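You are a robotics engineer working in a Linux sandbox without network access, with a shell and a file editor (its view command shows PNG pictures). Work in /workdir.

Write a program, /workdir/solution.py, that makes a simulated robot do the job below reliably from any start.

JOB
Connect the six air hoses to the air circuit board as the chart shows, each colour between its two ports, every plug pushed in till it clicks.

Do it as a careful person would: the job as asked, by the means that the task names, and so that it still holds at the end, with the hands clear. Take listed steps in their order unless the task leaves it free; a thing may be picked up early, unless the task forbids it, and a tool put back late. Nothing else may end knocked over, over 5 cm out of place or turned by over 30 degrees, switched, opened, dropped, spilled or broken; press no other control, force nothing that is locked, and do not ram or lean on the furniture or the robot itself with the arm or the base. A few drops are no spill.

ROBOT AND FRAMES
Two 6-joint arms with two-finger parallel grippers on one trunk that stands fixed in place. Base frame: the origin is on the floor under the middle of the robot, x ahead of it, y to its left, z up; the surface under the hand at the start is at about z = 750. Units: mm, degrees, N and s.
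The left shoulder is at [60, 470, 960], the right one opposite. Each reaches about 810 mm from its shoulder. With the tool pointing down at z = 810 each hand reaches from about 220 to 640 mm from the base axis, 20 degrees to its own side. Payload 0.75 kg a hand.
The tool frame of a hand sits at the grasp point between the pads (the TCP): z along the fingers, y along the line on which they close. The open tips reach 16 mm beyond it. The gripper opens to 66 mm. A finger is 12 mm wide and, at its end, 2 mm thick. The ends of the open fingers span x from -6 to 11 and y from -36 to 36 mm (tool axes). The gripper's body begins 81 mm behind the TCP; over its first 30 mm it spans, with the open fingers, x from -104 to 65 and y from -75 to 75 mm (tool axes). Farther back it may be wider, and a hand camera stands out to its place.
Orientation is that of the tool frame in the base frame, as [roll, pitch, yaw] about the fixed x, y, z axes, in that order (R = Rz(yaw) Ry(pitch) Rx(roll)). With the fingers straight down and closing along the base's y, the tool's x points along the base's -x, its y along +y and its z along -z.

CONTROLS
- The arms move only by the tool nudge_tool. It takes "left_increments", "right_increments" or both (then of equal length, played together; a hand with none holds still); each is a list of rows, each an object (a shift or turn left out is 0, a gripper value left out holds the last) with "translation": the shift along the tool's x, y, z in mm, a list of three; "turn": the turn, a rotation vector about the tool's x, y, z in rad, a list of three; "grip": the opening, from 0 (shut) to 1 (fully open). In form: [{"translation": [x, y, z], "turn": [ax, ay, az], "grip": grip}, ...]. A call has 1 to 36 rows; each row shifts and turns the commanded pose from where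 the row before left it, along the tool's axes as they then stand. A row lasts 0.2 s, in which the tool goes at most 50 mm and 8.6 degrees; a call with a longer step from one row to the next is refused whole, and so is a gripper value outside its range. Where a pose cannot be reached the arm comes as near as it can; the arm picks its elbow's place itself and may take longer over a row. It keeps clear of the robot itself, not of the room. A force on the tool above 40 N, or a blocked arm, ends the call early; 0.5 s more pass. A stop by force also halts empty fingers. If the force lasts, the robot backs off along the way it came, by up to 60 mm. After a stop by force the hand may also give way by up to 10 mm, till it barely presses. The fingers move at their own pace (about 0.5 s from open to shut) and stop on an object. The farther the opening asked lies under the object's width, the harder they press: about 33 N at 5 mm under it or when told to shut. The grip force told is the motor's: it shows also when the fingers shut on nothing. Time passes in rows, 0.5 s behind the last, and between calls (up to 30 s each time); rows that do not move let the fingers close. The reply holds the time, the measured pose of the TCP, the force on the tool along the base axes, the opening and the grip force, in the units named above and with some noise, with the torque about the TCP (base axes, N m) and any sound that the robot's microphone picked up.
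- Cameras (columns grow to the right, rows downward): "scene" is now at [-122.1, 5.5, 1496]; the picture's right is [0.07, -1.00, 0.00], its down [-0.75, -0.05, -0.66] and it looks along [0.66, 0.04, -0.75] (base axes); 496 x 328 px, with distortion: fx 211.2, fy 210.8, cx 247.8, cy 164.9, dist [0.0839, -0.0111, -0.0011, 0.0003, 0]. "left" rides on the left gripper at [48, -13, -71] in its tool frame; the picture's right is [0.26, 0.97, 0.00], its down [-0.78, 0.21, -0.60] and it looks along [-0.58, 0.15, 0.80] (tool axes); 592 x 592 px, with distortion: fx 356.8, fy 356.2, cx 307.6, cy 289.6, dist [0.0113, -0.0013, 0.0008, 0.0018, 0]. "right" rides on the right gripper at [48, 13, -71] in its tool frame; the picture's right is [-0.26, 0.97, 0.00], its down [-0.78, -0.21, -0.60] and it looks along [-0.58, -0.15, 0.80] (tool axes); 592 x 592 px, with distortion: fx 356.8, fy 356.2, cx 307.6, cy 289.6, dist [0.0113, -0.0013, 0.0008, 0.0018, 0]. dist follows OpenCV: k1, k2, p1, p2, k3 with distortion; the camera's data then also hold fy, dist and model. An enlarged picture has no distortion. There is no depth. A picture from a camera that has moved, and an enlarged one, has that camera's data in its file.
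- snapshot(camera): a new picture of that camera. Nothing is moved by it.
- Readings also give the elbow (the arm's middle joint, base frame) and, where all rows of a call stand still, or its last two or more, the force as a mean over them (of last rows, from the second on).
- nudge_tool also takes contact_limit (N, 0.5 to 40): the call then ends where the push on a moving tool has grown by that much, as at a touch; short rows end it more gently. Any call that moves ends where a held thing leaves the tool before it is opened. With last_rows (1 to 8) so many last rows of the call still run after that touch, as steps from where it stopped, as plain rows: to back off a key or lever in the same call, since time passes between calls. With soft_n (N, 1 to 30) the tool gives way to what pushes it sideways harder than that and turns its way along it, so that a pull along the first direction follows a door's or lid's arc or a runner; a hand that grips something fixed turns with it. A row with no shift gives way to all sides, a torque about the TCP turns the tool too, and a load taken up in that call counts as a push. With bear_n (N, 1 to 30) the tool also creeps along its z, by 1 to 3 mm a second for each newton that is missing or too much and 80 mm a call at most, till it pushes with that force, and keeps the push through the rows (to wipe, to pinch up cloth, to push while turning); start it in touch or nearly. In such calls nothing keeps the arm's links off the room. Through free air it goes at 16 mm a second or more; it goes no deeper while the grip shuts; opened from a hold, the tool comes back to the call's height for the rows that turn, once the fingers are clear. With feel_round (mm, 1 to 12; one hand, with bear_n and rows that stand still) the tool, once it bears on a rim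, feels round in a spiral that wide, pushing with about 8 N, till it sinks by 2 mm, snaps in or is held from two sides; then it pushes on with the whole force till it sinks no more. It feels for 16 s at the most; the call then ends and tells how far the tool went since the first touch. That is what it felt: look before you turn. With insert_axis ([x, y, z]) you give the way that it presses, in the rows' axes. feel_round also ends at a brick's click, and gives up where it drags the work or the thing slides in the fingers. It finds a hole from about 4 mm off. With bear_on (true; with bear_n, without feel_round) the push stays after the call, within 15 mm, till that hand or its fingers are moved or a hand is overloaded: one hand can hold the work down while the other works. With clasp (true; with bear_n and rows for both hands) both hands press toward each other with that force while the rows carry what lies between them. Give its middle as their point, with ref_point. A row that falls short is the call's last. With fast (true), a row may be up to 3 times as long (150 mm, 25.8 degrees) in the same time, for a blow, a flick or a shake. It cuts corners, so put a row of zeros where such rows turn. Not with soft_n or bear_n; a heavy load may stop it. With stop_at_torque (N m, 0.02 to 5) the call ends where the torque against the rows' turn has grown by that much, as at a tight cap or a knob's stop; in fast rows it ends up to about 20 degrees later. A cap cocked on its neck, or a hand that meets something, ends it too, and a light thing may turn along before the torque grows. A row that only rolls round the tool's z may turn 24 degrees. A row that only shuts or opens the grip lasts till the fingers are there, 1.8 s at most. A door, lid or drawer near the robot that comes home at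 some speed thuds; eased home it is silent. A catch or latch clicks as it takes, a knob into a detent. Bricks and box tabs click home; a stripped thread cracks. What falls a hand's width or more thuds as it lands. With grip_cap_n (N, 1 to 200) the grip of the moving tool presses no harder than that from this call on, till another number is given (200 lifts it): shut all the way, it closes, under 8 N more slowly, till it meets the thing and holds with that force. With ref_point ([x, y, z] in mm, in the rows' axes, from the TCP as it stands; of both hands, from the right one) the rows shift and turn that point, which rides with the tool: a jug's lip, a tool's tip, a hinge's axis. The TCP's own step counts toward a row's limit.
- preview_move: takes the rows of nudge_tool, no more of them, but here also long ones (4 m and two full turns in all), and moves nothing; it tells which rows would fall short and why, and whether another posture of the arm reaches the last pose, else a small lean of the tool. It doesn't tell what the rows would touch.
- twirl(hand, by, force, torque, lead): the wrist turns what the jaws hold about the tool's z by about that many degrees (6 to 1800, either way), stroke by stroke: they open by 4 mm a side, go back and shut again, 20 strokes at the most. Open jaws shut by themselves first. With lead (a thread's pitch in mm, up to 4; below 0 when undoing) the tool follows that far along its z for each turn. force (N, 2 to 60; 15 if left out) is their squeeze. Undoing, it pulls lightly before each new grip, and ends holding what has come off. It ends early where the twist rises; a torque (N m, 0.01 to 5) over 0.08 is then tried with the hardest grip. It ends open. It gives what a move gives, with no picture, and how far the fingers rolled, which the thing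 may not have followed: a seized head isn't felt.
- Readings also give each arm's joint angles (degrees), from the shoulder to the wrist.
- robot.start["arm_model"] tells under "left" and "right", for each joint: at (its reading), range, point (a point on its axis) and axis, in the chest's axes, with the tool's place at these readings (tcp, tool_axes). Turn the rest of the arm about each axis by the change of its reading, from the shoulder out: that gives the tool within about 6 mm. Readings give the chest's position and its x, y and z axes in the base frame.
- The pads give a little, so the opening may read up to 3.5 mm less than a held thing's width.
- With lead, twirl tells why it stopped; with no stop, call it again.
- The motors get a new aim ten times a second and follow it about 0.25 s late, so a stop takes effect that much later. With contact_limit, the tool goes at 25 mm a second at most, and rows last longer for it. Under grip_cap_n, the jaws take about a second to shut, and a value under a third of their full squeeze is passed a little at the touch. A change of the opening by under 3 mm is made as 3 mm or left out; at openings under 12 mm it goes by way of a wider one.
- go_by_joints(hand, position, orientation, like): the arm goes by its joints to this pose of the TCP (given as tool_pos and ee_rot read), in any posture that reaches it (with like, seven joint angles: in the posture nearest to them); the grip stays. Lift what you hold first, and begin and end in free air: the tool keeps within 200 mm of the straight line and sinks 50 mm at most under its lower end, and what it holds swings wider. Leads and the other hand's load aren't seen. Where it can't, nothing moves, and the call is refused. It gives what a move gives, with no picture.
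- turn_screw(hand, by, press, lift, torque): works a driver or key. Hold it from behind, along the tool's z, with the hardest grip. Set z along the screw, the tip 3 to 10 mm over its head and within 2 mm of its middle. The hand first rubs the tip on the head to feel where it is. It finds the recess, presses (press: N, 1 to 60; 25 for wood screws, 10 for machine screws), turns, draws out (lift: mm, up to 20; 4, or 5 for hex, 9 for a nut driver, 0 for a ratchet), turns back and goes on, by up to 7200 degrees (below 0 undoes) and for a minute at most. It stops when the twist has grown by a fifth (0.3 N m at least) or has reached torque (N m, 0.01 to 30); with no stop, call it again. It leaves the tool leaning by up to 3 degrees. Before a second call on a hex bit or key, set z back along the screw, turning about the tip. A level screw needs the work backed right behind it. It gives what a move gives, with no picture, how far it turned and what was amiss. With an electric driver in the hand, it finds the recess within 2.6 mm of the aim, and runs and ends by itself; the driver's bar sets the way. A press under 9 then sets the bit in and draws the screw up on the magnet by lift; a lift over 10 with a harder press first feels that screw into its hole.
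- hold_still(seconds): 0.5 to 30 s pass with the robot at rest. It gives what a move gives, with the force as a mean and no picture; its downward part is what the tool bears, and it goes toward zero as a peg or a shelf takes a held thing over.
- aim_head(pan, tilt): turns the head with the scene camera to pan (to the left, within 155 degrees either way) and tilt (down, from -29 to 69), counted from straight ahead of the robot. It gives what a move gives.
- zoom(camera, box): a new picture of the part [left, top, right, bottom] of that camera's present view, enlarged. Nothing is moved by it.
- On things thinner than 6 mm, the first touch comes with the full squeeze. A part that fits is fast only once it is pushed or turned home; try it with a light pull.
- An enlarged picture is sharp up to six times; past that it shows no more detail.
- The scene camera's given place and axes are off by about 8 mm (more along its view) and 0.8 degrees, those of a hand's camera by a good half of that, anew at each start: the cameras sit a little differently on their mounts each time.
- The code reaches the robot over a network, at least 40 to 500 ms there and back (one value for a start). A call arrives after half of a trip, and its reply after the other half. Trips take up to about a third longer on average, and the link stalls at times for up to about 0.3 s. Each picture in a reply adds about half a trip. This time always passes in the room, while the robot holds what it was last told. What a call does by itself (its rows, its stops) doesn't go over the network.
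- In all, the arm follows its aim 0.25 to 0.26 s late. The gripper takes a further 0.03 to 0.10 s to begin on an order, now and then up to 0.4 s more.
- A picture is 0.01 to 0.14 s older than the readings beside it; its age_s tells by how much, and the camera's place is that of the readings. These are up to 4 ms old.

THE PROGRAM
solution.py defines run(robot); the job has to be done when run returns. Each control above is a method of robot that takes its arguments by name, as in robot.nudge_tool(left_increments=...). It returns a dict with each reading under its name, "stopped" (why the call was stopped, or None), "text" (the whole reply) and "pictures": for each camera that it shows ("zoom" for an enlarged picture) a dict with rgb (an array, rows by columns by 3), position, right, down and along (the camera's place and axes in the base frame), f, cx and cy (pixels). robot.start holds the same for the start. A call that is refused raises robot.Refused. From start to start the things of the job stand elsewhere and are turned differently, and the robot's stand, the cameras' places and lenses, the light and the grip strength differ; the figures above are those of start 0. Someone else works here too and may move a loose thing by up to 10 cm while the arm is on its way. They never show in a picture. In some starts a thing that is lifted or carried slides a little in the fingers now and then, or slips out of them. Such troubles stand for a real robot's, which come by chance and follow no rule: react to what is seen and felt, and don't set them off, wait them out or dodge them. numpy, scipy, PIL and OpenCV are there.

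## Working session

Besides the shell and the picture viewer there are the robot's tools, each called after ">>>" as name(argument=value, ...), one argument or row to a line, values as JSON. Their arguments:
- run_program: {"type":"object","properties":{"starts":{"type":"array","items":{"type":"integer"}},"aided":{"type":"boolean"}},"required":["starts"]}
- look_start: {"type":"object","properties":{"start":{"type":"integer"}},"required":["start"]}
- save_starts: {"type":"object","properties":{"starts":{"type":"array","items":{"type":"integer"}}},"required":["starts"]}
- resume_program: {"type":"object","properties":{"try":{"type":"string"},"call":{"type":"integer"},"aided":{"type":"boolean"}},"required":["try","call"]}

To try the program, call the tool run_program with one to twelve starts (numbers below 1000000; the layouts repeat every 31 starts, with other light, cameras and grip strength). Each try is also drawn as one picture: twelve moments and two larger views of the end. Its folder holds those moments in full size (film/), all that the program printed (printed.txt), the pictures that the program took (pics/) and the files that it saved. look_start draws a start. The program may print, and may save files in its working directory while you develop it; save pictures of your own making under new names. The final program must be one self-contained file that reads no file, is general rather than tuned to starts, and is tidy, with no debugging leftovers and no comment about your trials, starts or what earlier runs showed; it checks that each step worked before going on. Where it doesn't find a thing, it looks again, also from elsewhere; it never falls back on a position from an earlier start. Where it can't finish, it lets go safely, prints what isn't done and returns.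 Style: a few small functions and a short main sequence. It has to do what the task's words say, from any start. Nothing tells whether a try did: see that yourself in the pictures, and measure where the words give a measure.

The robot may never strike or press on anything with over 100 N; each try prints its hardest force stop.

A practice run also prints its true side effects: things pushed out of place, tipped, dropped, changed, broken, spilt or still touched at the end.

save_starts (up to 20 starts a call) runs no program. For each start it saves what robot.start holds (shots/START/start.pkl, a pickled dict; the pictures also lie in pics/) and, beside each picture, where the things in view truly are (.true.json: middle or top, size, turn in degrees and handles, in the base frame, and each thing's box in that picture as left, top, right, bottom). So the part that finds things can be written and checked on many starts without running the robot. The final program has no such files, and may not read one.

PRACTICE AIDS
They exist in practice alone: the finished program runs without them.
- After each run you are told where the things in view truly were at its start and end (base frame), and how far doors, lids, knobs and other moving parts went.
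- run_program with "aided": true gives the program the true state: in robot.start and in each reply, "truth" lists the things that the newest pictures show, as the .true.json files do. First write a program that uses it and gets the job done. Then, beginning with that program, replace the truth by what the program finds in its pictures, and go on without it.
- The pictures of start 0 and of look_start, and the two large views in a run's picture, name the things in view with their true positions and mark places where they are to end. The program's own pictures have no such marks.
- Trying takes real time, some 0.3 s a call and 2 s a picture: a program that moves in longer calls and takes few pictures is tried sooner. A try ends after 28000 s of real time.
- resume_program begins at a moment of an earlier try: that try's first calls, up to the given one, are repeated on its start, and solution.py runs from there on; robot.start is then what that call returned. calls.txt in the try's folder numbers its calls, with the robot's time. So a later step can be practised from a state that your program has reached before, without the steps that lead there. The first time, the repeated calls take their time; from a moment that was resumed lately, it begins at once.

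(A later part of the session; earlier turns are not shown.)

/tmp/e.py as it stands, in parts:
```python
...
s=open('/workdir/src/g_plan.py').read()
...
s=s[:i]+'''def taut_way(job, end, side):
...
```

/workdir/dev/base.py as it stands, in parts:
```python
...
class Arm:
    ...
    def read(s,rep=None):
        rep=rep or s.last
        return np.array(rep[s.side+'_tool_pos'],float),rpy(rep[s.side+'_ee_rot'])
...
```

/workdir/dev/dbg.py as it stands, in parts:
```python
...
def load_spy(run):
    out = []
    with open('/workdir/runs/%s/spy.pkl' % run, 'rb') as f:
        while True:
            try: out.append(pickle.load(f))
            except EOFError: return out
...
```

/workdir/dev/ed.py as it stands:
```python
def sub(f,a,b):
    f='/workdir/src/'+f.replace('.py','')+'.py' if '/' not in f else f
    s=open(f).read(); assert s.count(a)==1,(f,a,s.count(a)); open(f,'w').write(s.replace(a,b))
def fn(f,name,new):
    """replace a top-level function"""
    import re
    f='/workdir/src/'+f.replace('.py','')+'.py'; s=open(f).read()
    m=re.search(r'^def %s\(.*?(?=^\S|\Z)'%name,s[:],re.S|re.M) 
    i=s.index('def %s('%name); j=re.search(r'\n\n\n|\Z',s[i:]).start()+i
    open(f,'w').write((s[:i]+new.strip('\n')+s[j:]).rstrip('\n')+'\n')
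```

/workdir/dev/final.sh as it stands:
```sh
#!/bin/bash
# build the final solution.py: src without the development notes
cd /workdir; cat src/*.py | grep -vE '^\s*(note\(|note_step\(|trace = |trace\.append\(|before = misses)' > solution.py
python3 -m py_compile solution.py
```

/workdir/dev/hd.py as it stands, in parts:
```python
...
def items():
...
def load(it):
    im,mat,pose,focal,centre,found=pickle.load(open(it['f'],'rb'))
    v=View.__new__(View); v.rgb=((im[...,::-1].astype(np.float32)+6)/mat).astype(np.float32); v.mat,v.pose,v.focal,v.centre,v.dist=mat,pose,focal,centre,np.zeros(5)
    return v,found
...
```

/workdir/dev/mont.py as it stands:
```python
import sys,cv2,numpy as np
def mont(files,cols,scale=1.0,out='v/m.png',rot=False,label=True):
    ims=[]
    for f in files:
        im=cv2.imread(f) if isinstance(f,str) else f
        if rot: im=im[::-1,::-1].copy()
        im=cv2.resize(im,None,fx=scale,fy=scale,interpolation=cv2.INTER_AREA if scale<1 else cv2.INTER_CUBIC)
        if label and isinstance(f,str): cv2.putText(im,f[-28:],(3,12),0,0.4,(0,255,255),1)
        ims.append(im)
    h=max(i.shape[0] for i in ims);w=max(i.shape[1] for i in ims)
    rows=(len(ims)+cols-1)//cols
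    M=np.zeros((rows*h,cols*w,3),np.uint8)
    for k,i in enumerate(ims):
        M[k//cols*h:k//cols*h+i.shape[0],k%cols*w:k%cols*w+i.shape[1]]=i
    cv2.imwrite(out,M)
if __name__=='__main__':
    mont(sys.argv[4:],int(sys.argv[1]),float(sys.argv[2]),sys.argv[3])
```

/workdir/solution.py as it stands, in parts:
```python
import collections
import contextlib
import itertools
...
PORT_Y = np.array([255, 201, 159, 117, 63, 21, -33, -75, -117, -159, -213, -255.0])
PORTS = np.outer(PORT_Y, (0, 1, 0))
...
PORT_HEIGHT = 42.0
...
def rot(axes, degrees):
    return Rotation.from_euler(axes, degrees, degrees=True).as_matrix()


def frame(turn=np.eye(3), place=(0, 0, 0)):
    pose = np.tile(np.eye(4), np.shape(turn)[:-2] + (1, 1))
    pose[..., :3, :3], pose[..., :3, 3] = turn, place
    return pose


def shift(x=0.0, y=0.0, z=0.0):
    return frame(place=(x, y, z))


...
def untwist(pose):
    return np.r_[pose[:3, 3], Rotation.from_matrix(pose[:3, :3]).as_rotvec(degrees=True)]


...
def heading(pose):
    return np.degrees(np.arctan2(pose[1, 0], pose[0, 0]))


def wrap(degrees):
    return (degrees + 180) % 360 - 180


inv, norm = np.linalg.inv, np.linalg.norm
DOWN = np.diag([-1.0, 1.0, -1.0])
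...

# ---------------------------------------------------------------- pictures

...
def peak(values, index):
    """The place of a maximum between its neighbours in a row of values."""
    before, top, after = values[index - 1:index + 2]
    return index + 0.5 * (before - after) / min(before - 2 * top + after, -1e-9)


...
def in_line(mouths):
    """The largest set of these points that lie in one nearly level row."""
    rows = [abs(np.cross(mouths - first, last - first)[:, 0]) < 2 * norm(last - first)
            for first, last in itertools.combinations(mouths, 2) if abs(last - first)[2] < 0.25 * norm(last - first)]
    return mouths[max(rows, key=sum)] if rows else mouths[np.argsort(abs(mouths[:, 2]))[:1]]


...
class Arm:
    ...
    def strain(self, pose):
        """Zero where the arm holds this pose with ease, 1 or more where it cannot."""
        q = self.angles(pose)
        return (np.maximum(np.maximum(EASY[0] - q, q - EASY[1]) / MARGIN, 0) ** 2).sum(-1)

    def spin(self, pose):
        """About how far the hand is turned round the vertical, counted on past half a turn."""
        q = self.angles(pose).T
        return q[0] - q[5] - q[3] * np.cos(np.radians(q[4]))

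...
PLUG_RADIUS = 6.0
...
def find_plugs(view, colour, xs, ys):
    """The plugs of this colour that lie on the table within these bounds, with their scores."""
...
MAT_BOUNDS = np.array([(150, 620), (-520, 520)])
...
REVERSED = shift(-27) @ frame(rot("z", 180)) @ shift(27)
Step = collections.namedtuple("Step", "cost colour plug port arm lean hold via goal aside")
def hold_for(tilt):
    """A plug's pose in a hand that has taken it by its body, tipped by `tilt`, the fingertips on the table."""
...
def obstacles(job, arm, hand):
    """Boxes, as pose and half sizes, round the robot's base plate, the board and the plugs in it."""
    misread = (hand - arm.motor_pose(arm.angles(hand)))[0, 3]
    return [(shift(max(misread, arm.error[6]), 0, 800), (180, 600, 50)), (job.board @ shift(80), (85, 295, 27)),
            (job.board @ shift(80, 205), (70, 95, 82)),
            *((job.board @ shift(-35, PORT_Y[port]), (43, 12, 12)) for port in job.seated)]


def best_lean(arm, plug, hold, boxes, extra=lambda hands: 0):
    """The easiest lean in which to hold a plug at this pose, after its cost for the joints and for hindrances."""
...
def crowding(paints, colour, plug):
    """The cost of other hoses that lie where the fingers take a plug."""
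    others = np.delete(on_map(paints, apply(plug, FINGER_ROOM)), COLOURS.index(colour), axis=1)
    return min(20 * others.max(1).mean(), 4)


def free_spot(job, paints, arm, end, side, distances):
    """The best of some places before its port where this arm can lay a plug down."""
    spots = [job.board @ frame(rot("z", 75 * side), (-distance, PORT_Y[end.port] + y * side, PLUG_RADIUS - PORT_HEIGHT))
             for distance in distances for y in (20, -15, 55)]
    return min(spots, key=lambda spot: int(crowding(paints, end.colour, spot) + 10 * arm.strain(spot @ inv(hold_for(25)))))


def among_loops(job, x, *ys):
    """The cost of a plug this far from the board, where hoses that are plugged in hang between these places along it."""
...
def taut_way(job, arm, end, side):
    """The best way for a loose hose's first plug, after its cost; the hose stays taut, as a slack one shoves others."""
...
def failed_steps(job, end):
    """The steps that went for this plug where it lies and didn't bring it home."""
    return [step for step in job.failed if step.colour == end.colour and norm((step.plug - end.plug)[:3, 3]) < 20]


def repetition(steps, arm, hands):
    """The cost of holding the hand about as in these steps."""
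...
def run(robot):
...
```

```bash
cd /workdir && for n in 171 657 784 788; do sed -n "${n}p" solution.py; done
python3 - <<'E'
import ast,collections,re
src=open('solution.py').read(); t=ast.parse(src)
uses=collections.Counter(n.id for n in ast.walk(t) if isinstance(n,ast.Name) and isinstance(n.ctx,ast.Load))
attrs=collections.Counter(n.attr for n in ast.walk(t) if isinstance(n,ast.Attribute) and isinstance(n.ctx,ast.Load))
for n in ast.walk(t):
    if isinstance(n,(ast.FunctionDef,ast.ClassDef)) and not uses[n.name] and not attrs[n.name]: print('unused def',n.name)
    if isinstance(n,ast.alias) and not uses[(n.asname or n.name).split('.')[0]]: print('unused import',n.name)
    if isinstance(n,ast.Attribute) and isinstance(n.ctx,ast.Store) and not attrs[n.attr]: print('unused attr',n.attr)
for n in t.body:
    if isinstance(n,ast.Assign):
        for x in ast.walk(n):
            if isinstance(x,ast.Name) and isinstance(x.ctx,ast.Store) and not uses[x.id]: print('unused const',x.id)
for f in ast.walk(t):
    if isinstance(f,ast.FunctionDef):
        loads={n.id for n in ast.walk(f) if isinstance(n,ast.Name) and isinstance(n.ctx,ast.Load)}
        st={n.id for n in ast.walk(f) if isinstance(n,ast.Name) and isinstance(n.ctx,ast.Store)}|{a.arg for a in f.args.args}
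        u=st-loads-{'_','self'}
        if u: print(f.name,u)
        if f.end_lineno-f.lineno>22: print('long',f.name,f.end_lineno-f.lineno)
E
```

```text
    return in_line(np.array([plane[0, 0] + (0, peak(scores[:, col], row) * step + 5.25, peak(scores[row], col) * step + 5.25)
    found = sorted((plug for view in views for plug in find_plugs(view, colour, *MAT_BOUNDS)), key=lambda plug: -plug[1])
    return min(spots, key=lambda spot: int(crowding(paints, end.colour, spot) + 10 * arm.strain(spot @ inv(hold_for(25)))))
    """The cost of a plug this far from the board, where hoses that are plugged in hang between these places along it."""
unused def wrap
unused def __init__
unused def __init__
long steps_for 31
```

```bash
cd /workdir && python3 - <<'E'
import sys,re; sys.path.insert(0,'dev')
from ed import *
sub('a_geom','''def wrap(degrees):
    return (degrees + 180) % 360 - 180


''','')
sub('a_geom','import collections\n','''"""Connects the six air hoses to the air circuit board as its chart shows.

The head camera finds the board, reads the chart and, before each step, shows where the plugs are. In a step one
hand takes a plug, sights it and its port from close by, and pushes it in till it clicks and bears a light pull.
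"""
import collections
''')
sub('c_board','''    return in_line(np.array([plane[0, 0] + (0, peak(scores[:, col], row) * step + 5.25, peak(scores[row], col) * step + 5.25)
                             for row, col in np.argwhere(tops[1:-1, 1:-1]) + 1]).reshape(-1, 3))''',
'''    mouths = [plane[0, 0] + (0, peak(scores[:, col], row) * step + 5.25, peak(scores[row], col) * step + 5.25)
              for row, col in np.argwhere(tops[1:-1, 1:-1]) + 1]
    return in_line(np.reshape(mouths, (-1, 3)))''')
sub('f_table','''    found = sorted((plug for view in views for plug in find_plugs(view, colour, *MAT_BOUNDS)), key=lambda plug: -plug[1])
''','''    found = [plug for view in views for plug in find_plugs(view, colour, *MAT_BOUNDS)]
    found.sort(key=lambda plug: -plug[1])
''')
fn('g_plan','free_spot','''
def free_spot(job, paints, arm, end, side, distances):
    """The best of some places before its port where this arm can lay a plug down."""
    row = job.board @ shift(0, PORT_Y[end.port], PLUG_RADIUS - PORT_HEIGHT)
    spots = [row @ frame(rot("z", 75 * side), (-away, y * side, 0)) for away in distances for y in (20, -15, 55)]
    hand = inv(hold_for(25))
    return min(spots, key=lambda spot: int(crowding(paints, end.colour, spot) + 10 * arm.strain(spot @ hand)))
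''')
sub('g_plan','"""The cost of a plug this far from the board, where hoses that are plugged in hang between these places along it."""',
 '"""The cost of a plug this far from the board, where seated hoses hang between these places along it."""')
fn('g_plan','steps_for','''
def other_port(job, end):
    """The hose's other port, the side of it on which this end's port lies, and whether it is still empty."""
    other = sum(job.chart[end.colour]) - end.port
    return other, np.sign(PORT_Y[end.port] - PORT_Y[other]), other not in job.seated


def drawbacks(job, end, arm, straight, hands):
    """The cost of grasps that have failed here, or whose turn to the spin `straight` would put a twist in the hose."""
    other, side, first = other_port(job, end)
    usual = 0 if first else 110 if side * ((inv(job.board) @ end.plug)[1, 3] - PORT_Y[other]) > 0 else 190
    bend = side * (arm.spin(hands) - straight)
    return 25 * (abs(bend - usual) > 190) + 5 * first * (bend < -30) + repetition(failed_steps(job, end), arm, hands)


def steps_for(job, paints, end, arm):
    """This arm's ways to bring a plug to its port, or to lay it down before it so that an arm can."""
    (colour, plug, _, port, tail), (other, side, first) = end, other_port(job, end)
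    mouth = job.board @ shift(*PORTS[port])
    aside = free_spot(job, paints, arm, end, side, (195, 170, 220) if first else (175, 150))
    at_tail, via = (0, []) if tail is None else taut_way(job, arm, end, side)
    relays = [(aside, np.eye(4), 10), (aside, REVERSED, 11)] if abs(untwist(inv(plug) @ aside)).max() >= 25 else []
    for tilt, (goal, flip, cost) in itertools.product((15, 25, 35), [(mouth, np.eye(4), 0), *relays]):
        hold = hold_for(tilt) @ flip
        boxes = obstacles(job, arm, plug @ inv(hold))
        straight = arm.spin(goal @ inv(hold)) - heading(inv(mouth) @ goal)
        at_plug, lean = best_lean(arm, plug, hold, boxes, partial(drawbacks, job, end, arm, straight))
        at_goal, goal_lean = best_lean(arm, goal, hold, boxes)
        cost += at_plug + at_goal + at_tail + abs(tilt - 25) / 20 + crowding(paints, colour, plug)
        if first:
            later, _ = best_lean(job.arms[int(side < 0)], job.board @ shift(*PORTS[other]), hold_for(25), boxes)
            cost += min(later, 4)
        if goal is mouth:
            yield Step(cost, colour, plug, port, arm, lean, hold, via, mouth @ goal_lean, aside)
        else:
            yield Step(cost, colour, plug, port, arm, lean, hold, [], None, aside @ goal_lean)
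''')
E
dev/final.sh; awk 'length>120{print FILENAME":"FNR": "length}' solution.py
cat > dev/replay.py <<'E'
"""replay.py run: runs solution.py against a recorded run and reports where its calls differ"""
import sys,pickle,cv2,numpy as np,time
sys.path.insert(0,'/workdir'); import solution
f=open('/workdir/runs/%s/spy.pkl'%sys.argv[1],'rb')
def restore(r): return dict(r,pictures={k:dict(p,rgb=cv2.imdecode(p['rgb'],1)) for k,p in r.get('pictures',{}).items()})
def flat(x):
    if isinstance(x,dict): return [v for k in sorted(x) for v in flat(x[k])]
    if isinstance(x,(list,tuple,np.ndarray)): return [v for y in x for v in flat(y)]
    return [] if isinstance(x,str) else [float(x)]
class R:
    class Refused(Exception): pass
    start=restore(pickle.load(f)[2]); n=0; worst=0
    def __getattr__(s,name):
        def call(**kw):
            s.n+=1; nm,k,r=pickle.load(f)
            a,b=flat(kw),flat(k)
            assert nm==name and len(a)==len(b),(s.n,name,nm)
            d=np.abs(np.subtract(a,b)).max(initial=0); s.worst=max(s.worst,d)
            assert d<0.5,(s.n,name,d)
            if r is None: raise s.Refused()
            return restore(r)
        return call
r=R(); t=time.time(); solution.run(r); print(r.n,'calls alike, worst',r.worst,'cpu',round(time.time()-t))
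E
(python3 dev/replay.py 048_start105 & python3 dev/replay.py 048_start101; wait) 2>&1 | tail
```

```text
All six hoses are connected.
829 calls alike, worst 0 cpu 118
All six hoses are connected.
955 calls alike, worst 0 cpu 125
```

>>> run_program(
  starts=[140,141,142,143,146,147,148,149,150,151,153,154],
  aided=false,
)

```text
start 140: the program ran to its end; ended at 977 s after 696 calls; force stops 0; side effects: none; picture: runs/049_start140/film.png
truly, at the start (base frame, mm): green air hose middle [265.0, 241.0, 753.0]; green hose plug middle [252.0, 361.0, 756.0], turned -168.0 degrees; green hose plug middle [276.0, 120.0, 756.0], turned -114.0 degrees; orange air hose middle [310.0, -3.0, 753.0]; orange hose plug middle [316.0, 118.0, 756.0], turned -14.0 degrees; orange hose plug middle [303.0, -124.0, 756.0], turned -179.0 degrees; red air hose middle [364.0, -28.0, 753.0]; red hose plug middle [360.0, 128.0, 756.0], turned 178.0 degrees; red hose plug middle [367.0, -184.0, 756.0], turned 158.0 degrees; black air hose middle [508.0, 276.0, 753.0]; black hose plug middle [487.0, 395.0, 756.0], turned -164.0 degrees; black hose plug middle [528.0, 157.0, 756.0], turned -110.0 degrees; blue air hose middle [438.0, -65.0, 753.0]; blue hose plug middle [425.0, 116.0, 756.0], turned -176.0 degrees; blue hose plug middle [452.0, -245.0, 756.0], turned -177.0 degrees; yellow air hose middle [465.0, 65.0, 753.0]
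truly, at the end (base frame, mm): green air hose middle [482.0, 26.0, 782.0]; green hose plug middle [547.0, 61.0, 792.0], turned -93.0 degrees; green hose plug middle [547.0, 6.0, 792.0], turned -83.0 degrees; orange air hose middle [479.0, -149.0, 787.0]; orange hose plug middle [547.0, -120.0, 792.0], turned -177.0 degrees; orange hose plug middle [547.0, -174.0, 792.0], turned 102.0 degrees; red air hose middle [468.0, -150.0, 781.0]; red hose plug middle [547.0, -77.0, 792.0], turned -83.0 degrees; red hose plug middle [547.0, -216.0, 792.0], turned 172.0 degrees; black air hose middle [480.0, 263.0, 785.0]; black hose plug middle [547.0, 296.0, 792.0], turned 36.0 degrees; black hose plug middle [547.0, 241.0, 792.0], turned -91.0 degrees; blue air hose middle [462.0, 58.0, 780.0]; blue hose plug middle [547.0, 158.0, 792.0], turned -91.0 degrees; blue hose plug middle [547.0, -36.0, 792.0], turned -87.0 degrees; yellow air hose middle [472.0, 149.0, 781.0]
All six hoses are connected.

start 141: the program ran to its end; ended at 936 s after 776 calls; force stops 0; side effects: none; picture: runs/049_start141/film.png
truly, at the start (base frame, mm): green air hose middle [297.0, 176.0, 753.0]; green hose plug middle [330.0, 293.0, 756.0], turned 171.0 degrees; green hose plug middle [264.0, 60.0, 756.0], turned -136.0 degrees; orange air hose middle [332.0, -224.0, 753.0]; orange hose plug middle [368.0, -109.0, 756.0], turned -28.0 degrees; orange hose plug middle [296.0, -340.0, 756.0], turned 167.0 degrees; red air hose middle [284.0, -69.0, 753.0]; red hose plug middle [322.0, 83.0, 756.0], turned 163.0 degrees; red hose plug middle [245.0, -220.0, 756.0], turned 143.0 degrees; black air hose middle [449.0, 111.0, 753.0]; black hose plug middle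 [445.0, 232.0, 756.0], turned -179.0 degrees; black hose plug middle [455.0, -10.0, 756.0], turned 179.0 degrees; blue air hose middle [443.0, -51.0, 753.0]; blue hose plug middle [422.0, 129.0, 756.0], turned -180.0 degrees; blue hose plug middle [465.0, -231.0, 756.0], turned -179.0 degrees; yellow air hose middle [504.0, 33.0, 753.0]
truly, at the end (base frame, mm): green air hose middle [479.0, -71.0, 783.0]; green hose plug middle [546.0, -39.0, 792.0], turned -87.0 degrees; green hose plug middle [547.0, -94.0, 792.0], turned -90.0 degrees; orange air hose middle [479.0, -248.0, 786.0]; orange hose plug middle [547.0, -219.0, 792.0], turned -157.0 degrees; orange hose plug middle [547.0, -274.0, 792.0], turned -176.0 degrees; red air hose middle [468.0, -250.0, 784.0]; red hose plug middle [547.0, -178.0, 793.0], turned -110.0 degrees; red hose plug middle [547.0, -316.0, 792.0], turned -41.0 degrees; black air hose middle [479.0, 165.0, 787.0]; blue air hose middle [462.0, -44.0, 783.0]; blue hose plug middle [547.0, 58.0, 792.0], turned -88.0 degrees; blue hose plug middle [547.0, -136.0, 792.0], turned -89.0 degrees; yellow air hose middle [472.0, 48.0, 780.0]; yellow hose plug middle [547.0, 100.0, 792.0], turned 91.0 degrees; yellow hose plug middle [547.0, 3.0, 792.0], turned -89.0 degrees
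All six hoses are connected.

start 142: the program ran to its end; ended at 1266 s after 1015 calls; force stops 4, the hardest at 40 N; side effects: none; picture: runs/049_start142/film.png
truly, at the start (base frame, mm): green air hose middle [252.0, 137.0, 753.0]; green hose plug middle [279.0, 255.0, 756.0], turned 173.0 degrees; green hose plug middle [224.0, 19.0, 756.0], turned -133.0 degrees; orange air hose middle [253.0, -144.0, 753.0]; orange hose plug middle [265.0, -23.0, 756.0], turned -17.0 degrees; orange hose plug middle [238.0, -264.0, 756.0], turned 178.0 degrees; red air hose middle [312.0, -71.0, 753.0]; red hose plug middle [284.0, 82.0, 756.0], turned -173.0 degrees; red hose plug middle [339.0, -225.0, 756.0], turned 152.0 degrees; black air hose middle [327.0, 45.0, 753.0]; black hose plug middle [330.0, 166.0, 756.0], turned -175.0 degrees; black hose plug middle [324.0, -75.0, 756.0], turned -122.0 degrees; blue air hose middle [484.0, -32.0, 753.0]; blue hose plug middle [475.0, 148.0, 756.0], turned -178.0 degrees; blue hose plug middle [493.0, -213.0, 756.0], turned -179.0 degrees; yellow air hose middle [412.0, -6.0, 753.0]
truly, at the end (base frame, mm): green air hose middle [433.0, -77.0, 778.0]; green hose plug middle [497.0, -39.0, 792.0], turned -89.0 degrees; green hose plug middle [497.0, -94.0, 792.0], turned -92.0 degrees; orange air hose middle [429.0, -247.0, 785.0]; orange hose plug middle [497.0, -219.0, 792.0], turned 83.0 degrees; orange hose plug middle [497.0, -274.0, 792.0], turned -123.0 degrees; red air hose middle [418.0, -251.0, 784.0]; red hose plug middle [497.0, -177.0, 792.0], turned 37.0 degrees; red hose plug middle [497.0, -317.0, 792.0], turned 89.0 degrees; black air hose middle [429.0, 171.0, 788.0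]; black hose plug middle [497.0, 196.0, 792.0], turned 89.0 degrees; black hose plug middle [497.0, 141.0, 792.0], turned -84.0 degrees; blue air hose middle [416.0, -40.0, 771.0]; blue hose plug middle [497.0, -136.0, 792.0], turned -83.0 degrees; blue hose plug middle [497.0, 57.0, 792.0], turned 88.0 degrees; yellow air hose middle [423.0, 44.0, 781.0]
All six hoses are connected.

start 143: the program ran to its end; ended at 935 s after 699 calls; force stops 1, the hardest at 40 N; side effects: none; picture: runs/049_start143/film.png
truly, at the start (base frame, mm): green air hose middle [253.0, 174.0, 753.0]; green hose plug middle [294.0, 288.0, 756.0], turned 167.0 degrees; orange air hose middle [289.0, -61.0, 753.0]; orange hose plug middle [260.0, 56.0, 756.0], turned 3.0 degrees; orange hose plug middle [316.0, -179.0, 756.0], turned -163.0 degrees; red air hose middle [263.0, -156.0, 753.0]; red hose plug middle [309.0, -305.0, 756.0], turned 174.0 degrees; black air hose middle [324.0, 86.0, 753.0]; black hose plug middle [311.0, 207.0, 756.0], turned -167.0 degrees; black hose plug middle [336.0, -34.0, 756.0], turned -114.0 degrees; blue air hose middle [415.0, -56.0, 753.0]; blue hose plug middle [455.0, 120.0, 756.0], turned 169.0 degrees; blue hose plug middle [375.0, -233.0, 756.0], turned 165.0 degrees; yellow air hose middle [430.0, 111.0, 754.0]; yellow hose plug middle [415.0, 251.0, 756.0], turned -176.0 degrees; yellow hose plug middle [447.0, -29.0, 756.0], turned -81.0 degrees
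truly, at the end (base frame, mm): green air hose middle [433.0, -24.0, 781.0]; green hose plug middle [497.0, 11.0, 792.0], turned -93.0 degrees; green hose plug middle [497.0, -44.0, 792.0], turned 89.0 degrees; orange air hose middle [429.0, -199.0, 788.0]; orange hose plug middle [497.0, -170.0, 793.0], turned -134.0 degrees; orange hose plug middle [497.0, -224.0, 792.0], turned 94.0 degrees; red air hose middle [419.0, -201.0, 779.0]; red hose plug middle [497.0, -127.0, 792.0], turned -90.0 degrees; red hose plug middle [497.0, -266.0, 792.0], turned -77.0 degrees; black air hose middle [431.0, 212.0, 784.0]; blue air hose middle [412.0, 8.0, 778.0]; blue hose plug middle [497.0, 108.0, 792.0], turned -92.0 degrees; blue hose plug middle [497.0, -86.0, 792.0], turned -79.0 degrees; yellow air hose middle [422.0, 99.0, 780.0]; yellow hose plug middle [497.0, 53.0, 792.0], turned -87.0 degrees; red sample lipstick middle [318.0, -439.0, 789.0], turned -90.0 degrees
All six hoses are connected.

start 146: the program ran to its end; ended at 887 s after 793 calls; force stops 2, the hardest at 40 N; side effects: none; picture: runs/049_start146/film.png
truly, at the start (base frame, mm): green air hose middle [248.0, 295.0, 753.0]; green hose plug middle [260.0, 415.0, 756.0], turned -180.0 degrees; green hose plug middle [235.0, 175.0, 756.0], turned -126.0 degrees; orange air hose middle [227.0, -111.0, 756.0]; orange hose plug middle [244.0, 9.0, 756.0], turned -9.0 degrees; orange hose plug middle [205.0, -230.0, 756.0], turned 171.0 degrees; red air hose middle [272.0, -79.0, 753.0]; red hose plug middle [249.0, 75.0, 756.0], turned -177.0 degrees; red hose plug middle [295.0, -234.0, 756.0], turned 167.0 degrees; black air hose middle [301.0, 136.0, 753.0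]; black hose plug middle [260.0, 250.0, 756.0], turned -154.0 degrees; black hose plug middle [342.0, 22.0, 756.0], turned -100.0 degrees; blue air hose middle [483.0, -40.0, 753.0]; blue hose plug middle [479.0, 141.0, 756.0], turned -180.0 degrees; blue hose plug middle [487.0, -221.0, 756.0], turned 180.0 degrees; yellow air hose middle [414.0, 46.0, 753.0]
truly, at the end (base frame, mm): green air hose middle [434.0, 29.0, 779.0]; green hose plug middle [497.0, 61.0, 792.0], turned -100.0 degrees; green hose plug middle [497.0, 6.0, 792.0], turned 90.0 degrees; orange air hose middle [429.0, -147.0, 794.0]; orange hose plug middle [497.0, -120.0, 792.0], turned -89.0 degrees; orange hose plug middle [497.0, -174.0, 792.0], turned -91.0 degrees; red air hose middle [418.0, -151.0, 783.0]; red hose plug middle [497.0, -78.0, 792.0], turned -164.0 degrees; red hose plug middle [497.0, -216.0, 792.0], turned -112.0 degrees; black air hose middle [431.0, 262.0, 784.0]; black hose plug middle [497.0, 296.0, 792.0], turned -92.0 degrees; black hose plug middle [497.0, 241.0, 792.0], turned -90.0 degrees; blue air hose middle [411.0, 60.0, 777.0]; blue hose plug middle [497.0, 158.0, 792.0], turned 84.0 degrees; blue hose plug middle [496.0, -35.0, 792.0], turned -89.0 degrees; yellow air hose middle [422.0, 148.0, 791.0]
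All six hoses are connected.

start 147: the program ran to its end; ended at 804 s after 727 calls; force stops 0; side effects: none; picture: runs/049_start147/film.png
truly, at the start (base frame, mm): green air hose middle [300.0, 127.0, 753.0]; green hose plug middle [331.0, 244.0, 756.0], turned 171.0 degrees; green hose plug middle [268.0, 10.0, 756.0], turned -135.0 degrees; orange air hose middle [276.0, -192.0, 753.0]; orange hose plug middle [247.0, -75.0, 756.0], turned 3.0 degrees; orange hose plug middle [305.0, -310.0, 756.0], turned -162.0 degrees; red air hose middle [442.0, -227.0, 753.0]; red hose plug middle [380.0, -84.0, 756.0], turned -160.0 degrees; red hose plug middle [503.0, -370.0, 756.0], turned -180.0 degrees; black air hose middle [421.0, 198.0, 753.0]; black hose plug middle [469.0, 309.0, 756.0], turned 163.0 degrees; black hose plug middle [372.0, 88.0, 756.0], turned -144.0 degrees; blue air hose middle [532.0, -132.0, 753.0]; blue hose plug middle [510.0, 47.0, 756.0], turned -81.0 degrees; blue hose plug middle [544.0, -312.0, 756.0], turned 149.0 degrees; yellow air hose middle [521.0, -7.0, 753.0]
truly, at the end (base frame, mm): green air hose middle [479.0, -66.0, 785.0]; green hose plug middle [547.0, -94.0, 792.0], turned -91.0 degrees; orange air hose middle [479.0, -249.0, 786.0]; orange hose plug middle [547.0, -219.0, 792.0], turned -89.0 degrees; orange hose plug middle [547.0, -274.0, 792.0], turned 131.0 degrees; red air hose middle [468.0, -251.0, 782.0]; red hose plug middle [547.0, -178.0, 792.0], turned -91.0 degrees; red hose plug middle [547.0, -316.0, 792.0], turned -112.0 degrees; black air hose middle [480.0, 163.0, 786.0]; black hose plug middle [547.0, 196.0, 792.0], turned 122.0 degrees; black hose plug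 middle [547.0, 141.0, 792.0], turned -73.0 degrees; blue air hose middle [462.0, -41.0, 778.0]; blue hose plug middle [547.0, 57.0, 792.0], turned -92.0 degrees; blue hose plug middle [547.0, -136.0, 792.0], turned -89.0 degrees; yellow air hose middle [473.0, 50.0, 778.0]; yellow hose plug middle [547.0, 100.0, 792.0], turned 87.0 degrees
All six hoses are connected.

start 148: the program ran to its end; ended at 816 s after 730 calls; force stops 1, the hardest at 40 N; side effects: none; picture: runs/049_start148/film.png
truly, at the start (base frame, mm): green air hose middle [263.0, 149.0, 753.0]; green hose plug middle [248.0, 270.0, 756.0], turned -167.0 degrees; green hose plug middle [276.0, 29.0, 756.0], turned -113.0 degrees; orange air hose middle [342.0, -211.0, 753.0]; orange hose plug middle [298.0, -98.0, 756.0], turned 30.0 degrees; orange hose plug middle [384.0, -325.0, 756.0], turned -156.0 degrees; red air hose middle [351.0, -105.0, 754.0]; red hose plug middle [364.0, 51.0, 756.0], turned -4.0 degrees; red hose plug middle [325.0, -259.0, 756.0], turned 172.0 degrees; black air hose middle [466.0, 147.0, 753.0]; black hose plug middle [435.0, 264.0, 756.0], turned -159.0 degrees; black hose plug middle [497.0, 30.0, 756.0], turned -110.0 degrees; blue air hose middle [430.0, -163.0, 753.0]; blue hose plug middle [412.0, 17.0, 756.0], turned -175.0 degrees; blue hose plug middle [448.0, -343.0, 756.0], turned -176.0 degrees; yellow air hose middle [458.0, 57.0, 753.0]
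truly, at the end (base frame, mm): green air hose middle [479.0, -68.0, 787.0]; orange air hose middle [479.0, -249.0, 788.0]; orange hose plug middle [547.0, -220.0, 792.0], turned -114.0 degrees; orange hose plug middle [547.0, -274.0, 792.0], turned 8.0 degrees; red air hose middle [468.0, -250.0, 782.0]; red hose plug middle [547.0, -178.0, 792.0], turned 93.0 degrees; red hose plug middle [547.0, -316.0, 792.0], turned 91.0 degrees; black air hose middle [480.0, 163.0, 785.0]; black hose plug middle [547.0, 196.0, 792.0], turned 57.0 degrees; black hose plug middle [547.0, 142.0, 792.0], turned -94.0 degrees; blue air hose middle [461.0, -44.0, 781.0]; blue hose plug middle [547.0, 58.0, 792.0], turned -90.0 degrees; blue hose plug middle [547.0, -136.0, 792.0], turned 92.0 degrees; yellow air hose middle [473.0, 49.0, 782.0]; yellow hose plug middle [547.0, 99.0, 792.0], turned 90.0 degrees; yellow hose plug middle [547.0, 2.0, 792.0], turned 91.0 degrees
All six hoses are connected.

start 149: the program ran to its end; ended at 954 s after 706 calls; force stops 0; side effects: none; picture: runs/049_start149/film.png
truly, at the start (base frame, mm): green air hose middle [304.0, 316.0, 753.0]; green hose plug middle [354.0, 427.0, 756.0], turned 162.0 degrees; green hose plug middle [254.0, 206.0, 756.0], turned -144.0 degrees; orange air hose middle [282.0, -65.0, 753.0]; orange hose plug middle [282.0, 56.0, 756.0], turned -11.0 degrees; orange hose plug middle [281.0, -186.0, 756.0], turned -176.0 degrees; red air hose middle [321.0, -8.0, 753.0]; red hose plug middle [314.0, 147.0, 756.0], turned 179.0 degrees; red hose plug middle [328.0, -164.0, 756.0], turned 159.0 degrees; black air hose middle [424.0, 276.0, 753.0]; black hose plug middle [452.0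, 394.0, 756.0], turned 173.0 degrees; black hose plug middle [396.0, 158.0, 756.0], turned -133.0 degrees; blue air hose middle [469.0, 14.0, 753.0]; blue hose plug middle [437.0, 192.0, 756.0], turned -171.0 degrees; blue hose plug middle [501.0, -164.0, 756.0], turned -171.0 degrees; yellow air hose middle [512.0, 138.0, 753.0]
truly, at the end (base frame, mm): green air hose middle [492.0, 28.0, 784.0]; green hose plug middle [547.0, 61.0, 792.0], turned -88.0 degrees; green hose plug middle [547.0, 7.0, 793.0], turned -81.0 degrees; orange air hose middle [479.0, -148.0, 787.0]; orange hose plug middle [547.0, -119.0, 792.0], turned -89.0 degrees; orange hose plug middle [547.0, -174.0, 792.0], turned -86.0 degrees; red air hose middle [468.0, -152.0, 780.0]; red hose plug middle [547.0, -216.0, 792.0], turned 113.0 degrees; black air hose middle [480.0, 262.0, 786.0]; blue air hose middle [462.0, 57.0, 779.0]; blue hose plug middle [547.0, 158.0, 792.0], turned -90.0 degrees; blue hose plug middle [547.0, -36.0, 792.0], turned -87.0 degrees; yellow air hose middle [472.0, 150.0, 781.0]; yellow hose plug middle [547.0, 103.0, 792.0], turned -88.0 degrees; red sample lipstick middle [368.0, -389.0, 789.0], turned -90.0 degrees; green sample lipstick middle [340.0, -445.0, 789.0], turned -90.0 degrees
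All six hoses are connected.

start 150: the program ran to its end; ended at 999 s after 866 calls; force stops 1, the hardest at 40 N; side effects: none; picture: runs/049_start150/film.png
truly, at the start (base frame, mm): green air hose middle [297.0, 183.0, 753.0]; green hose plug middle [278.0, 302.0, 756.0], turned -165.0 degrees; green hose plug middle [314.0, 63.0, 756.0], turned -94.0 degrees; orange air hose middle [291.0, -236.0, 754.0]; orange hose plug middle [272.0, -116.0, 756.0], turned -81.0 degrees; orange hose plug middle [298.0, -356.0, 756.0], turned 175.0 degrees; red air hose middle [307.0, -101.0, 753.0]; red hose plug middle [352.0, 48.0, 756.0], turned 153.0 degrees; red hose plug middle [261.0, -250.0, 756.0], turned 102.0 degrees; black air hose middle [361.0, 90.0, 753.0]; black hose plug middle [406.0, 203.0, 756.0], turned 162.0 degrees; black hose plug middle [316.0, -22.0, 756.0], turned -28.0 degrees; blue air hose middle [388.0, -44.0, 753.0]; blue hose plug middle [358.0, 134.0, 756.0], turned -82.0 degrees; blue hose plug middle [418.0, -222.0, 756.0], turned 165.0 degrees; yellow air hose middle [525.0, 66.0, 753.0]
truly, at the end (base frame, mm): green air hose middle [479.0, -69.0, 785.0]; green hose plug middle [547.0, -39.0, 792.0], turned 85.0 degrees; green hose plug middle [547.0, -94.0, 792.0], turned -87.0 degrees; orange air hose middle [479.0, -249.0, 788.0]; orange hose plug middle [547.0, -220.0, 792.0], turned -124.0 degrees; orange hose plug middle [547.0, -274.0, 792.0], turned -66.0 degrees; red air hose middle [468.0, -251.0, 783.0]; red hose plug middle [547.0, -178.0, 792.0], turned -93.0 degrees; red hose plug middle [547.0, -316.0, 792.0], turned -93.0 degrees; black air hose middle [480.0, 162.0, 787.0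]; black hose plug middle [547.0, 196.0, 792.0], turned 85.0 degrees; blue air hose middle [462.0, -43.0, 777.0]; blue hose plug middle [547.0, 57.0, 792.0], turned -91.0 degrees; blue hose plug middle [546.0, -136.0, 792.0], turned 158.0 degrees; yellow air hose middle [473.0, 51.0, 777.0]; yellow hose plug middle [547.0, 100.0, 792.0], turned 102.0 degrees
All six hoses are connected.

start 151: the program ran to its end; ended at 1239 s after 784 calls; force stops 1, the hardest at 40 N; side effects: none; picture: runs/049_start151/film.png
truly, at the start (base frame, mm): green air hose middle [272.0, 182.0, 753.0]; green hose plug middle [280.0, 302.0, 756.0], turned -178.0 degrees; green hose plug middle [263.0, 61.0, 756.0], turned -124.0 degrees; orange air hose middle [223.0, -174.0, 753.0]; orange hose plug middle [216.0, -53.0, 756.0], turned -8.0 degrees; orange hose plug middle [229.0, -295.0, 756.0], turned -173.0 degrees; red air hose middle [289.0, -107.0, 753.0]; red hose plug middle [301.0, 49.0, 756.0], turned 172.0 degrees; red hose plug middle [277.0, -262.0, 756.0], turned 152.0 degrees; black air hose middle [339.0, 96.0, 753.0]; black hose plug middle [356.0, 216.0, 756.0], turned 178.0 degrees; black hose plug middle [322.0, -24.0, 756.0], turned -128.0 degrees; blue air hose middle [434.0, -168.0, 753.0]; blue hose plug middle [476.0, 8.0, 756.0], turned 166.0 degrees; blue hose plug middle [392.0, -344.0, 756.0], turned 165.0 degrees; yellow air hose middle [444.0, 11.0, 753.0]
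truly, at the end (base frame, mm): green air hose middle [429.0, -63.0, 795.0]; green hose plug middle [497.0, -39.0, 792.0], turned 89.0 degrees; green hose plug middle [497.0, -94.0, 792.0], turned 98.0 degrees; orange air hose middle [429.0, -248.0, 787.0]; orange hose plug middle [497.0, -220.0, 792.0], turned -88.0 degrees; orange hose plug middle [497.0, -274.0, 792.0], turned 67.0 degrees; red air hose middle [418.0, -251.0, 782.0]; red hose plug middle [497.0, -178.0, 792.0], turned -90.0 degrees; red hose plug middle [497.0, -316.0, 792.0], turned -120.0 degrees; black air hose middle [430.0, 163.0, 786.0]; black hose plug middle [497.0, 196.0, 792.0], turned 92.0 degrees; black hose plug middle [497.0, 141.0, 792.0], turned 92.0 degrees; blue air hose middle [412.0, -42.0, 777.0]; blue hose plug middle [497.0, 58.0, 792.0], turned -93.0 degrees; blue hose plug middle [497.0, -136.0, 792.0], turned -44.0 degrees; yellow air hose middle [420.0, 52.0, 791.0]
All six hoses are connected.

start 153: the program ran to its end; ended at 940 s after 704 calls; force stops 0; side effects: none; picture: runs/049_start153/film.png
truly, at the start (base frame, mm): green air hose middle [340.0, 306.0, 753.0]; green hose plug middle [324.0, 426.0, 756.0], turned -166.0 degrees; green hose plug middle [356.0, 186.0, 756.0], turned -112.0 degrees; orange air hose middle [240.0, -21.0, 753.0]; orange hose plug middle [234.0, 100.0, 756.0], turned -8.0 degrees; orange hose plug middle [246.0, -141.0, 756.0], turned -173.0 degrees; red air hose middle [368.0, -31.0, 753.0]; red hose plug middle [336.0, 121.0, 756.0], turned -172.0 degrees; red hose plug middle [400.0, -184.0, 756.0], turned 169.0 degrees; black air hose middle [389.0, 217.0, 753.0]; black hose plug middle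 [388.0, 338.0, 756.0], turned -173.0 degrees; black hose plug middle [390.0, 96.0, 756.0], turned -120.0 degrees; blue air hose middle [434.0, 6.0, 753.0]; blue hose plug middle [426.0, 187.0, 756.0], turned -178.0 degrees; blue hose plug middle [441.0, -175.0, 756.0], turned -179.0 degrees; yellow air hose middle [513.0, 49.0, 753.0]
truly, at the end (base frame, mm): green air hose middle [486.0, 32.0, 782.0]; green hose plug middle [547.0, 61.0, 792.0], turned -88.0 degrees; green hose plug middle [547.0, 7.0, 793.0], turned -85.0 degrees; orange air hose middle [478.0, -149.0, 787.0]; orange hose plug middle [547.0, -174.0, 792.0], turned -83.0 degrees; red air hose middle [468.0, -151.0, 782.0]; red hose plug middle [547.0, -78.0, 792.0], turned -89.0 degrees; red hose plug middle [547.0, -216.0, 792.0], turned -76.0 degrees; black air hose middle [479.0, 263.0, 787.0]; blue air hose middle [462.0, 58.0, 780.0]; blue hose plug middle [547.0, 158.0, 792.0], turned -92.0 degrees; blue hose plug middle [547.0, -36.0, 792.0], turned -88.0 degrees; yellow air hose middle [472.0, 145.0, 784.0]; yellow hose plug middle [547.0, 103.0, 792.0], turned -90.0 degrees; green sample lipstick middle [340.0, -445.0, 789.0], turned -90.0 degrees; red sample lipstick middle [368.0, -389.0, 789.0], turned -90.0 degrees
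All six hoses are connected.

start 154: the program ran to its end; ended at 916 s after 812 calls; force stops 0; side effects: none; picture: runs/049_start154/film.png
truly, at the start (base frame, mm): green air hose middle [393.0, 165.0, 753.0]; green hose plug middle [433.0, 279.0, 756.0], turned 167.0 degrees; green hose plug middle [351.0, 51.0, 756.0], turned -151.0 degrees; orange air hose middle [412.0, -301.0, 753.0]; orange hose plug middle [390.0, -182.0, 756.0], turned -1.0 degrees; orange hose plug middle [432.0, -420.0, 756.0], turned -166.0 degrees; red air hose middle [318.0, -255.0, 753.0]; red hose plug middle [318.0, -99.0, 756.0], turned 176.0 degrees; red hose plug middle [316.0, -411.0, 756.0], turned 157.0 degrees; black air hose middle [464.0, 36.0, 753.0]; black hose plug middle [421.0, 149.0, 756.0], turned -155.0 degrees; black hose plug middle [504.0, -78.0, 756.0], turned 7.0 degrees; blue air hose middle [476.0, -170.0, 754.0]; blue hose plug middle [434.0, 6.0, 756.0], turned -75.0 degrees; blue hose plug middle [509.0, -347.0, 756.0], turned 11.0 degrees; yellow air hose middle [451.0, -72.0, 753.0]
truly, at the end (base frame, mm): green air hose middle [479.0, -117.0, 787.0]; green hose plug middle [547.0, -89.0, 792.0], turned -128.0 degrees; green hose plug middle [547.0, -144.0, 792.0], turned -113.0 degrees; orange air hose middle [479.0, -299.0, 786.0]; orange hose plug middle [547.0, -269.0, 792.0], turned -97.0 degrees; orange hose plug middle [547.0, -324.0, 792.0], turned -161.0 degrees; red air hose middle [468.0, -300.0, 783.0]; red hose plug middle [547.0, -227.0, 792.0], turned -175.0 degrees; red hose plug middle [547.0, -366.0, 792.0], turned 88.0 degrees; black air hose middle [479.0, 114.0, 787.0]; black hose plug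 middle [547.0, 146.0, 792.0], turned 110.0 degrees; black hose plug middle [547.0, 91.0, 792.0], turned -87.0 degrees; blue air hose middle [463.0, -89.0, 779.0]; blue hose plug middle [547.0, 7.0, 792.0], turned -75.0 degrees; blue hose plug middle [547.0, -185.0, 792.0], turned -75.0 degrees; yellow air hose middle [471.0, -2.0, 782.0]
All six hoses are connected.
```

```bash
cd /workdir; cp solution.py /tmp/solution_049.py; ls runs/049_start142; ls runs/049_start142/pics | tail -16; ls runs/049_start142/film; tail -3 runs/049_start142/calls.txt | cut -c1-250; cat dev/fin.py
```

```text
calls.txt
film
film.png
pics
printed.txt
solution.py
950_zoom.json
950_zoom.png
951_zoom.json
951_zoom.png
952_zoom.json
952_zoom.png
953_zoom.json
953_zoom.png
954_zoom.json
954_zoom.png
957_left.json
957_left.png
974_left.json
974_left.png
975_zoom.json
975_zoom.png
00_0s.png
01_38s.png
02_119s.png
03_188s.png
04_291s.png
05_434s.png
06_616s.png
07_714s.png
08_844s.png
09_983s.png
10_1199s.png
11_1266s.png
1013 1265.8 s zoom
1014 1266.0 s zoom
1015 1266.1 s zoom
"""top view of the last survey of these runs"""
import sys; sys.path.insert(0,'/workdir/dev')
from sp import *
from mont import mont
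ims=[]
for d in sys.argv[1:]:
    d,_,k=d.partition(':')
    S=spy(d);B=board_of(d)
    ns=surveys(S); n=ns[-1] if not k else max(x for x in ns if x<=int(k))
    sc,vs=survey_at(S,n)
    P=apply(B,grid(np.arange(60,-300 if k else -190,-1.0),np.arange(320,-320,-1.0),-30))
    im=np.zeros(P.shape,np.float32)
    for v in (vs[0],vs[2],vs[1],vs[3],vs[5],vs[4]):
        c=v.colours(P); m=cv2.erode((c.min(-1)>0.01).astype('u1'),np.ones((5,5)))>0; im[m]=c[m]
    im=np.clip(im*sc.mat-6,0,255).astype('u1')[...,::-1].copy()
    cv2.putText(im,'%s #%d'%(d,n),(3,im.shape[0]-5),0,0.5,(0,255,255),1);ims.append(im)
mont(ims,2,1,'v/m.png')
```

View /workdir/runs/049_start142/film.png

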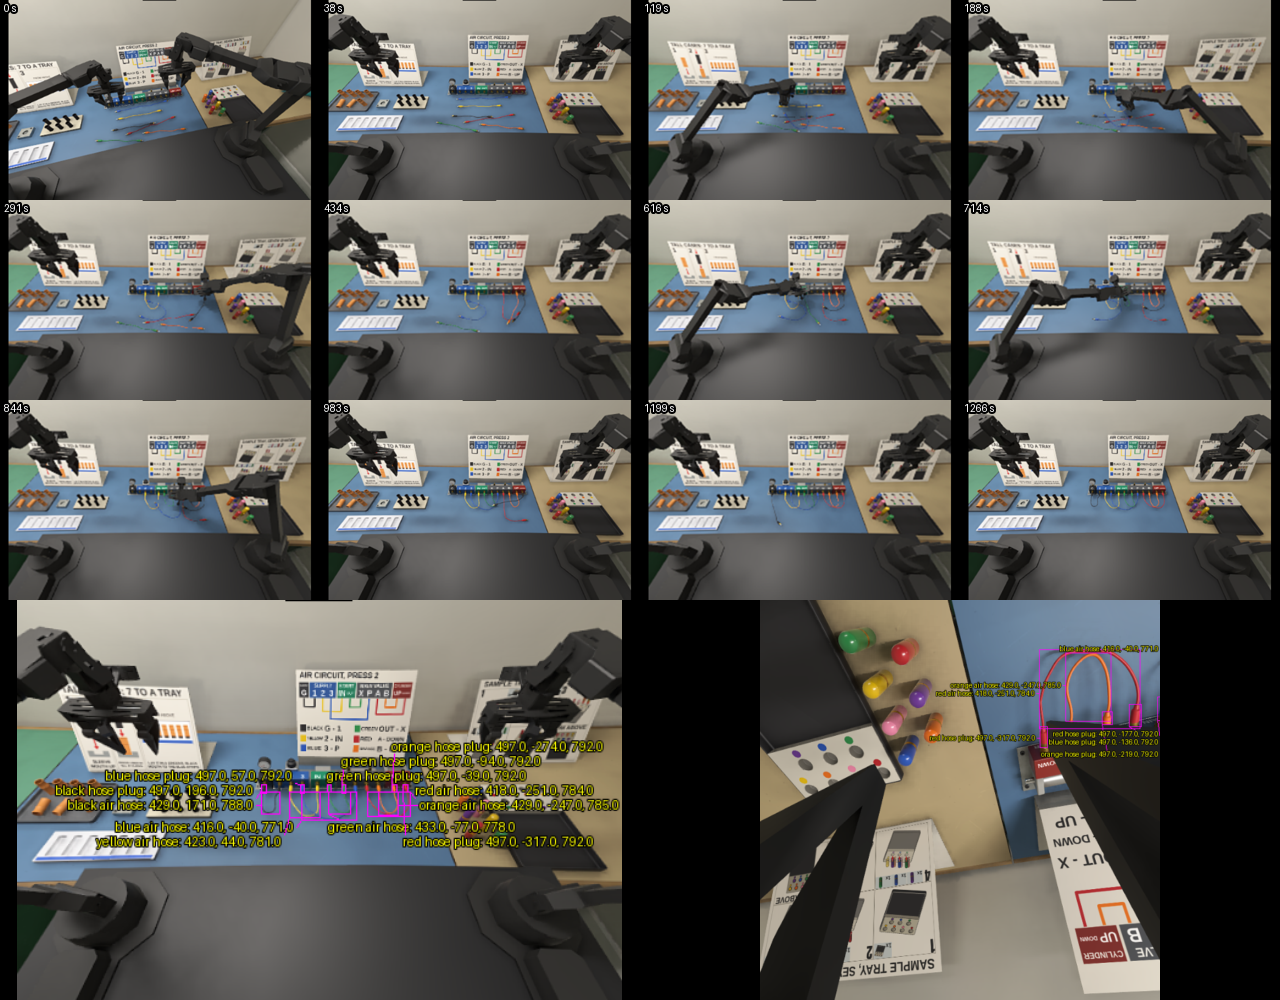

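```bash
cd /workdir && cat runs/049_start142/pics/1015_zoom.json | cut -c1-600; ls runs/049_start142/pics | sort -n | tail -16 | tr '\n' ' '; grep -c . runs/049_start142/calls.txt; head -60 runs/049_start142/calls.txt | tail -8; cat dev/sp.py | head -40
```

```text
1029_zoom.json 1029_zoom.png 1057_scene.json 1057_scene.png 1058_zoom.json 1058_zoom.png 1059_zoom.json 1059_zoom.png 1060_zoom.json 1060_zoom.png 1061_zoom.json 1061_zoom.png 1062_zoom.json 1062_zoom.png 1063_zoom.json 1063_zoom.png 1015
53 67.4 s nudge_tool
54 68.4 s nudge_tool
55 69.2 s nudge_tool
56 70.2 s nudge_tool
57 71.7 s nudge_tool
58 76.3 s nudge_tool
59 76.4 s snapshot
60 76.6 s zoom
"""helpers on a run's spy log"""
import pickle,glob,re,sys,cv2,numpy as np
from lib import *
import lib
np.set_printoptions(precision=1,suppress=True,linewidth=190)
lib.note=lambda *a,**k:None
def spy(d):
    out=[]
    with open('/workdir/runs/%s/spy.pkl'%d,'rb') as f:
        while True:
            try: out.append(pickle.load(f))
            except EOFError: return out
def picture(S,n):
    p=list(S[n][2]['pictures'].values())[0]
    return dict(p,rgb=cv2.imdecode(p['rgb'],1))
def board_of(d):
    l=[l for l in open('/workdir/runs/%s/notes.txt'%d) if ' board ' in l][-1]
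    v=[float(x) for x in re.findall(r'-?\d+\.?\d*(?:e-?\d+)?',l.split('board')[1])]
    return frame(rot('z',v[3]),v[:3])  # in the uncorrected scene frame
def surveys(S):
    return [n for n,(name,kw,r) in enumerate(S) if name=='snapshot' and kw['camera']=='scene']
def survey_at(S,n):
    sc=View(picture(S,n))
    return sc,[View(picture(S,n+k),sc.mat) for k in range(1,7)]
def bgr(v): return np.clip(v.rgb*v.mat-6,0,255).astype('u1')[...,::-1].copy()
def show(S,side,a,b):
    for n in range(a,b+1):
        name,kw,r=S[n]
        rows=kw.get(side+'_increments')
        print(n,name[:5],(len(rows),[round(sum(x.get('translation',[0]*3)[k] for x in rows),1) for k in range(3)]) if rows else '',r and (r.get('time_s'),r.get(side+'_tool_pos'),r.get(side+'_force'),r.get(side+'_gripper_width')),r and [l[:90] for l in r['text'].split('\n') if l.startswith(('heard','stopped'))])
def fol(d):
    out={}
    with open('/workdir/runs/%s/follow.pkl'%d,'rb') as f:
        while True:
            try: x=pickle.load(f); out[x[0]]=x
            except EOFError: return out
def sh(d,a,b):
    F=fol(d);print(d)
    for n in range(a,b+1):
        if n in F:cat: runs/049_start142/pics/1015_zoom.json: No such file or directory
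```

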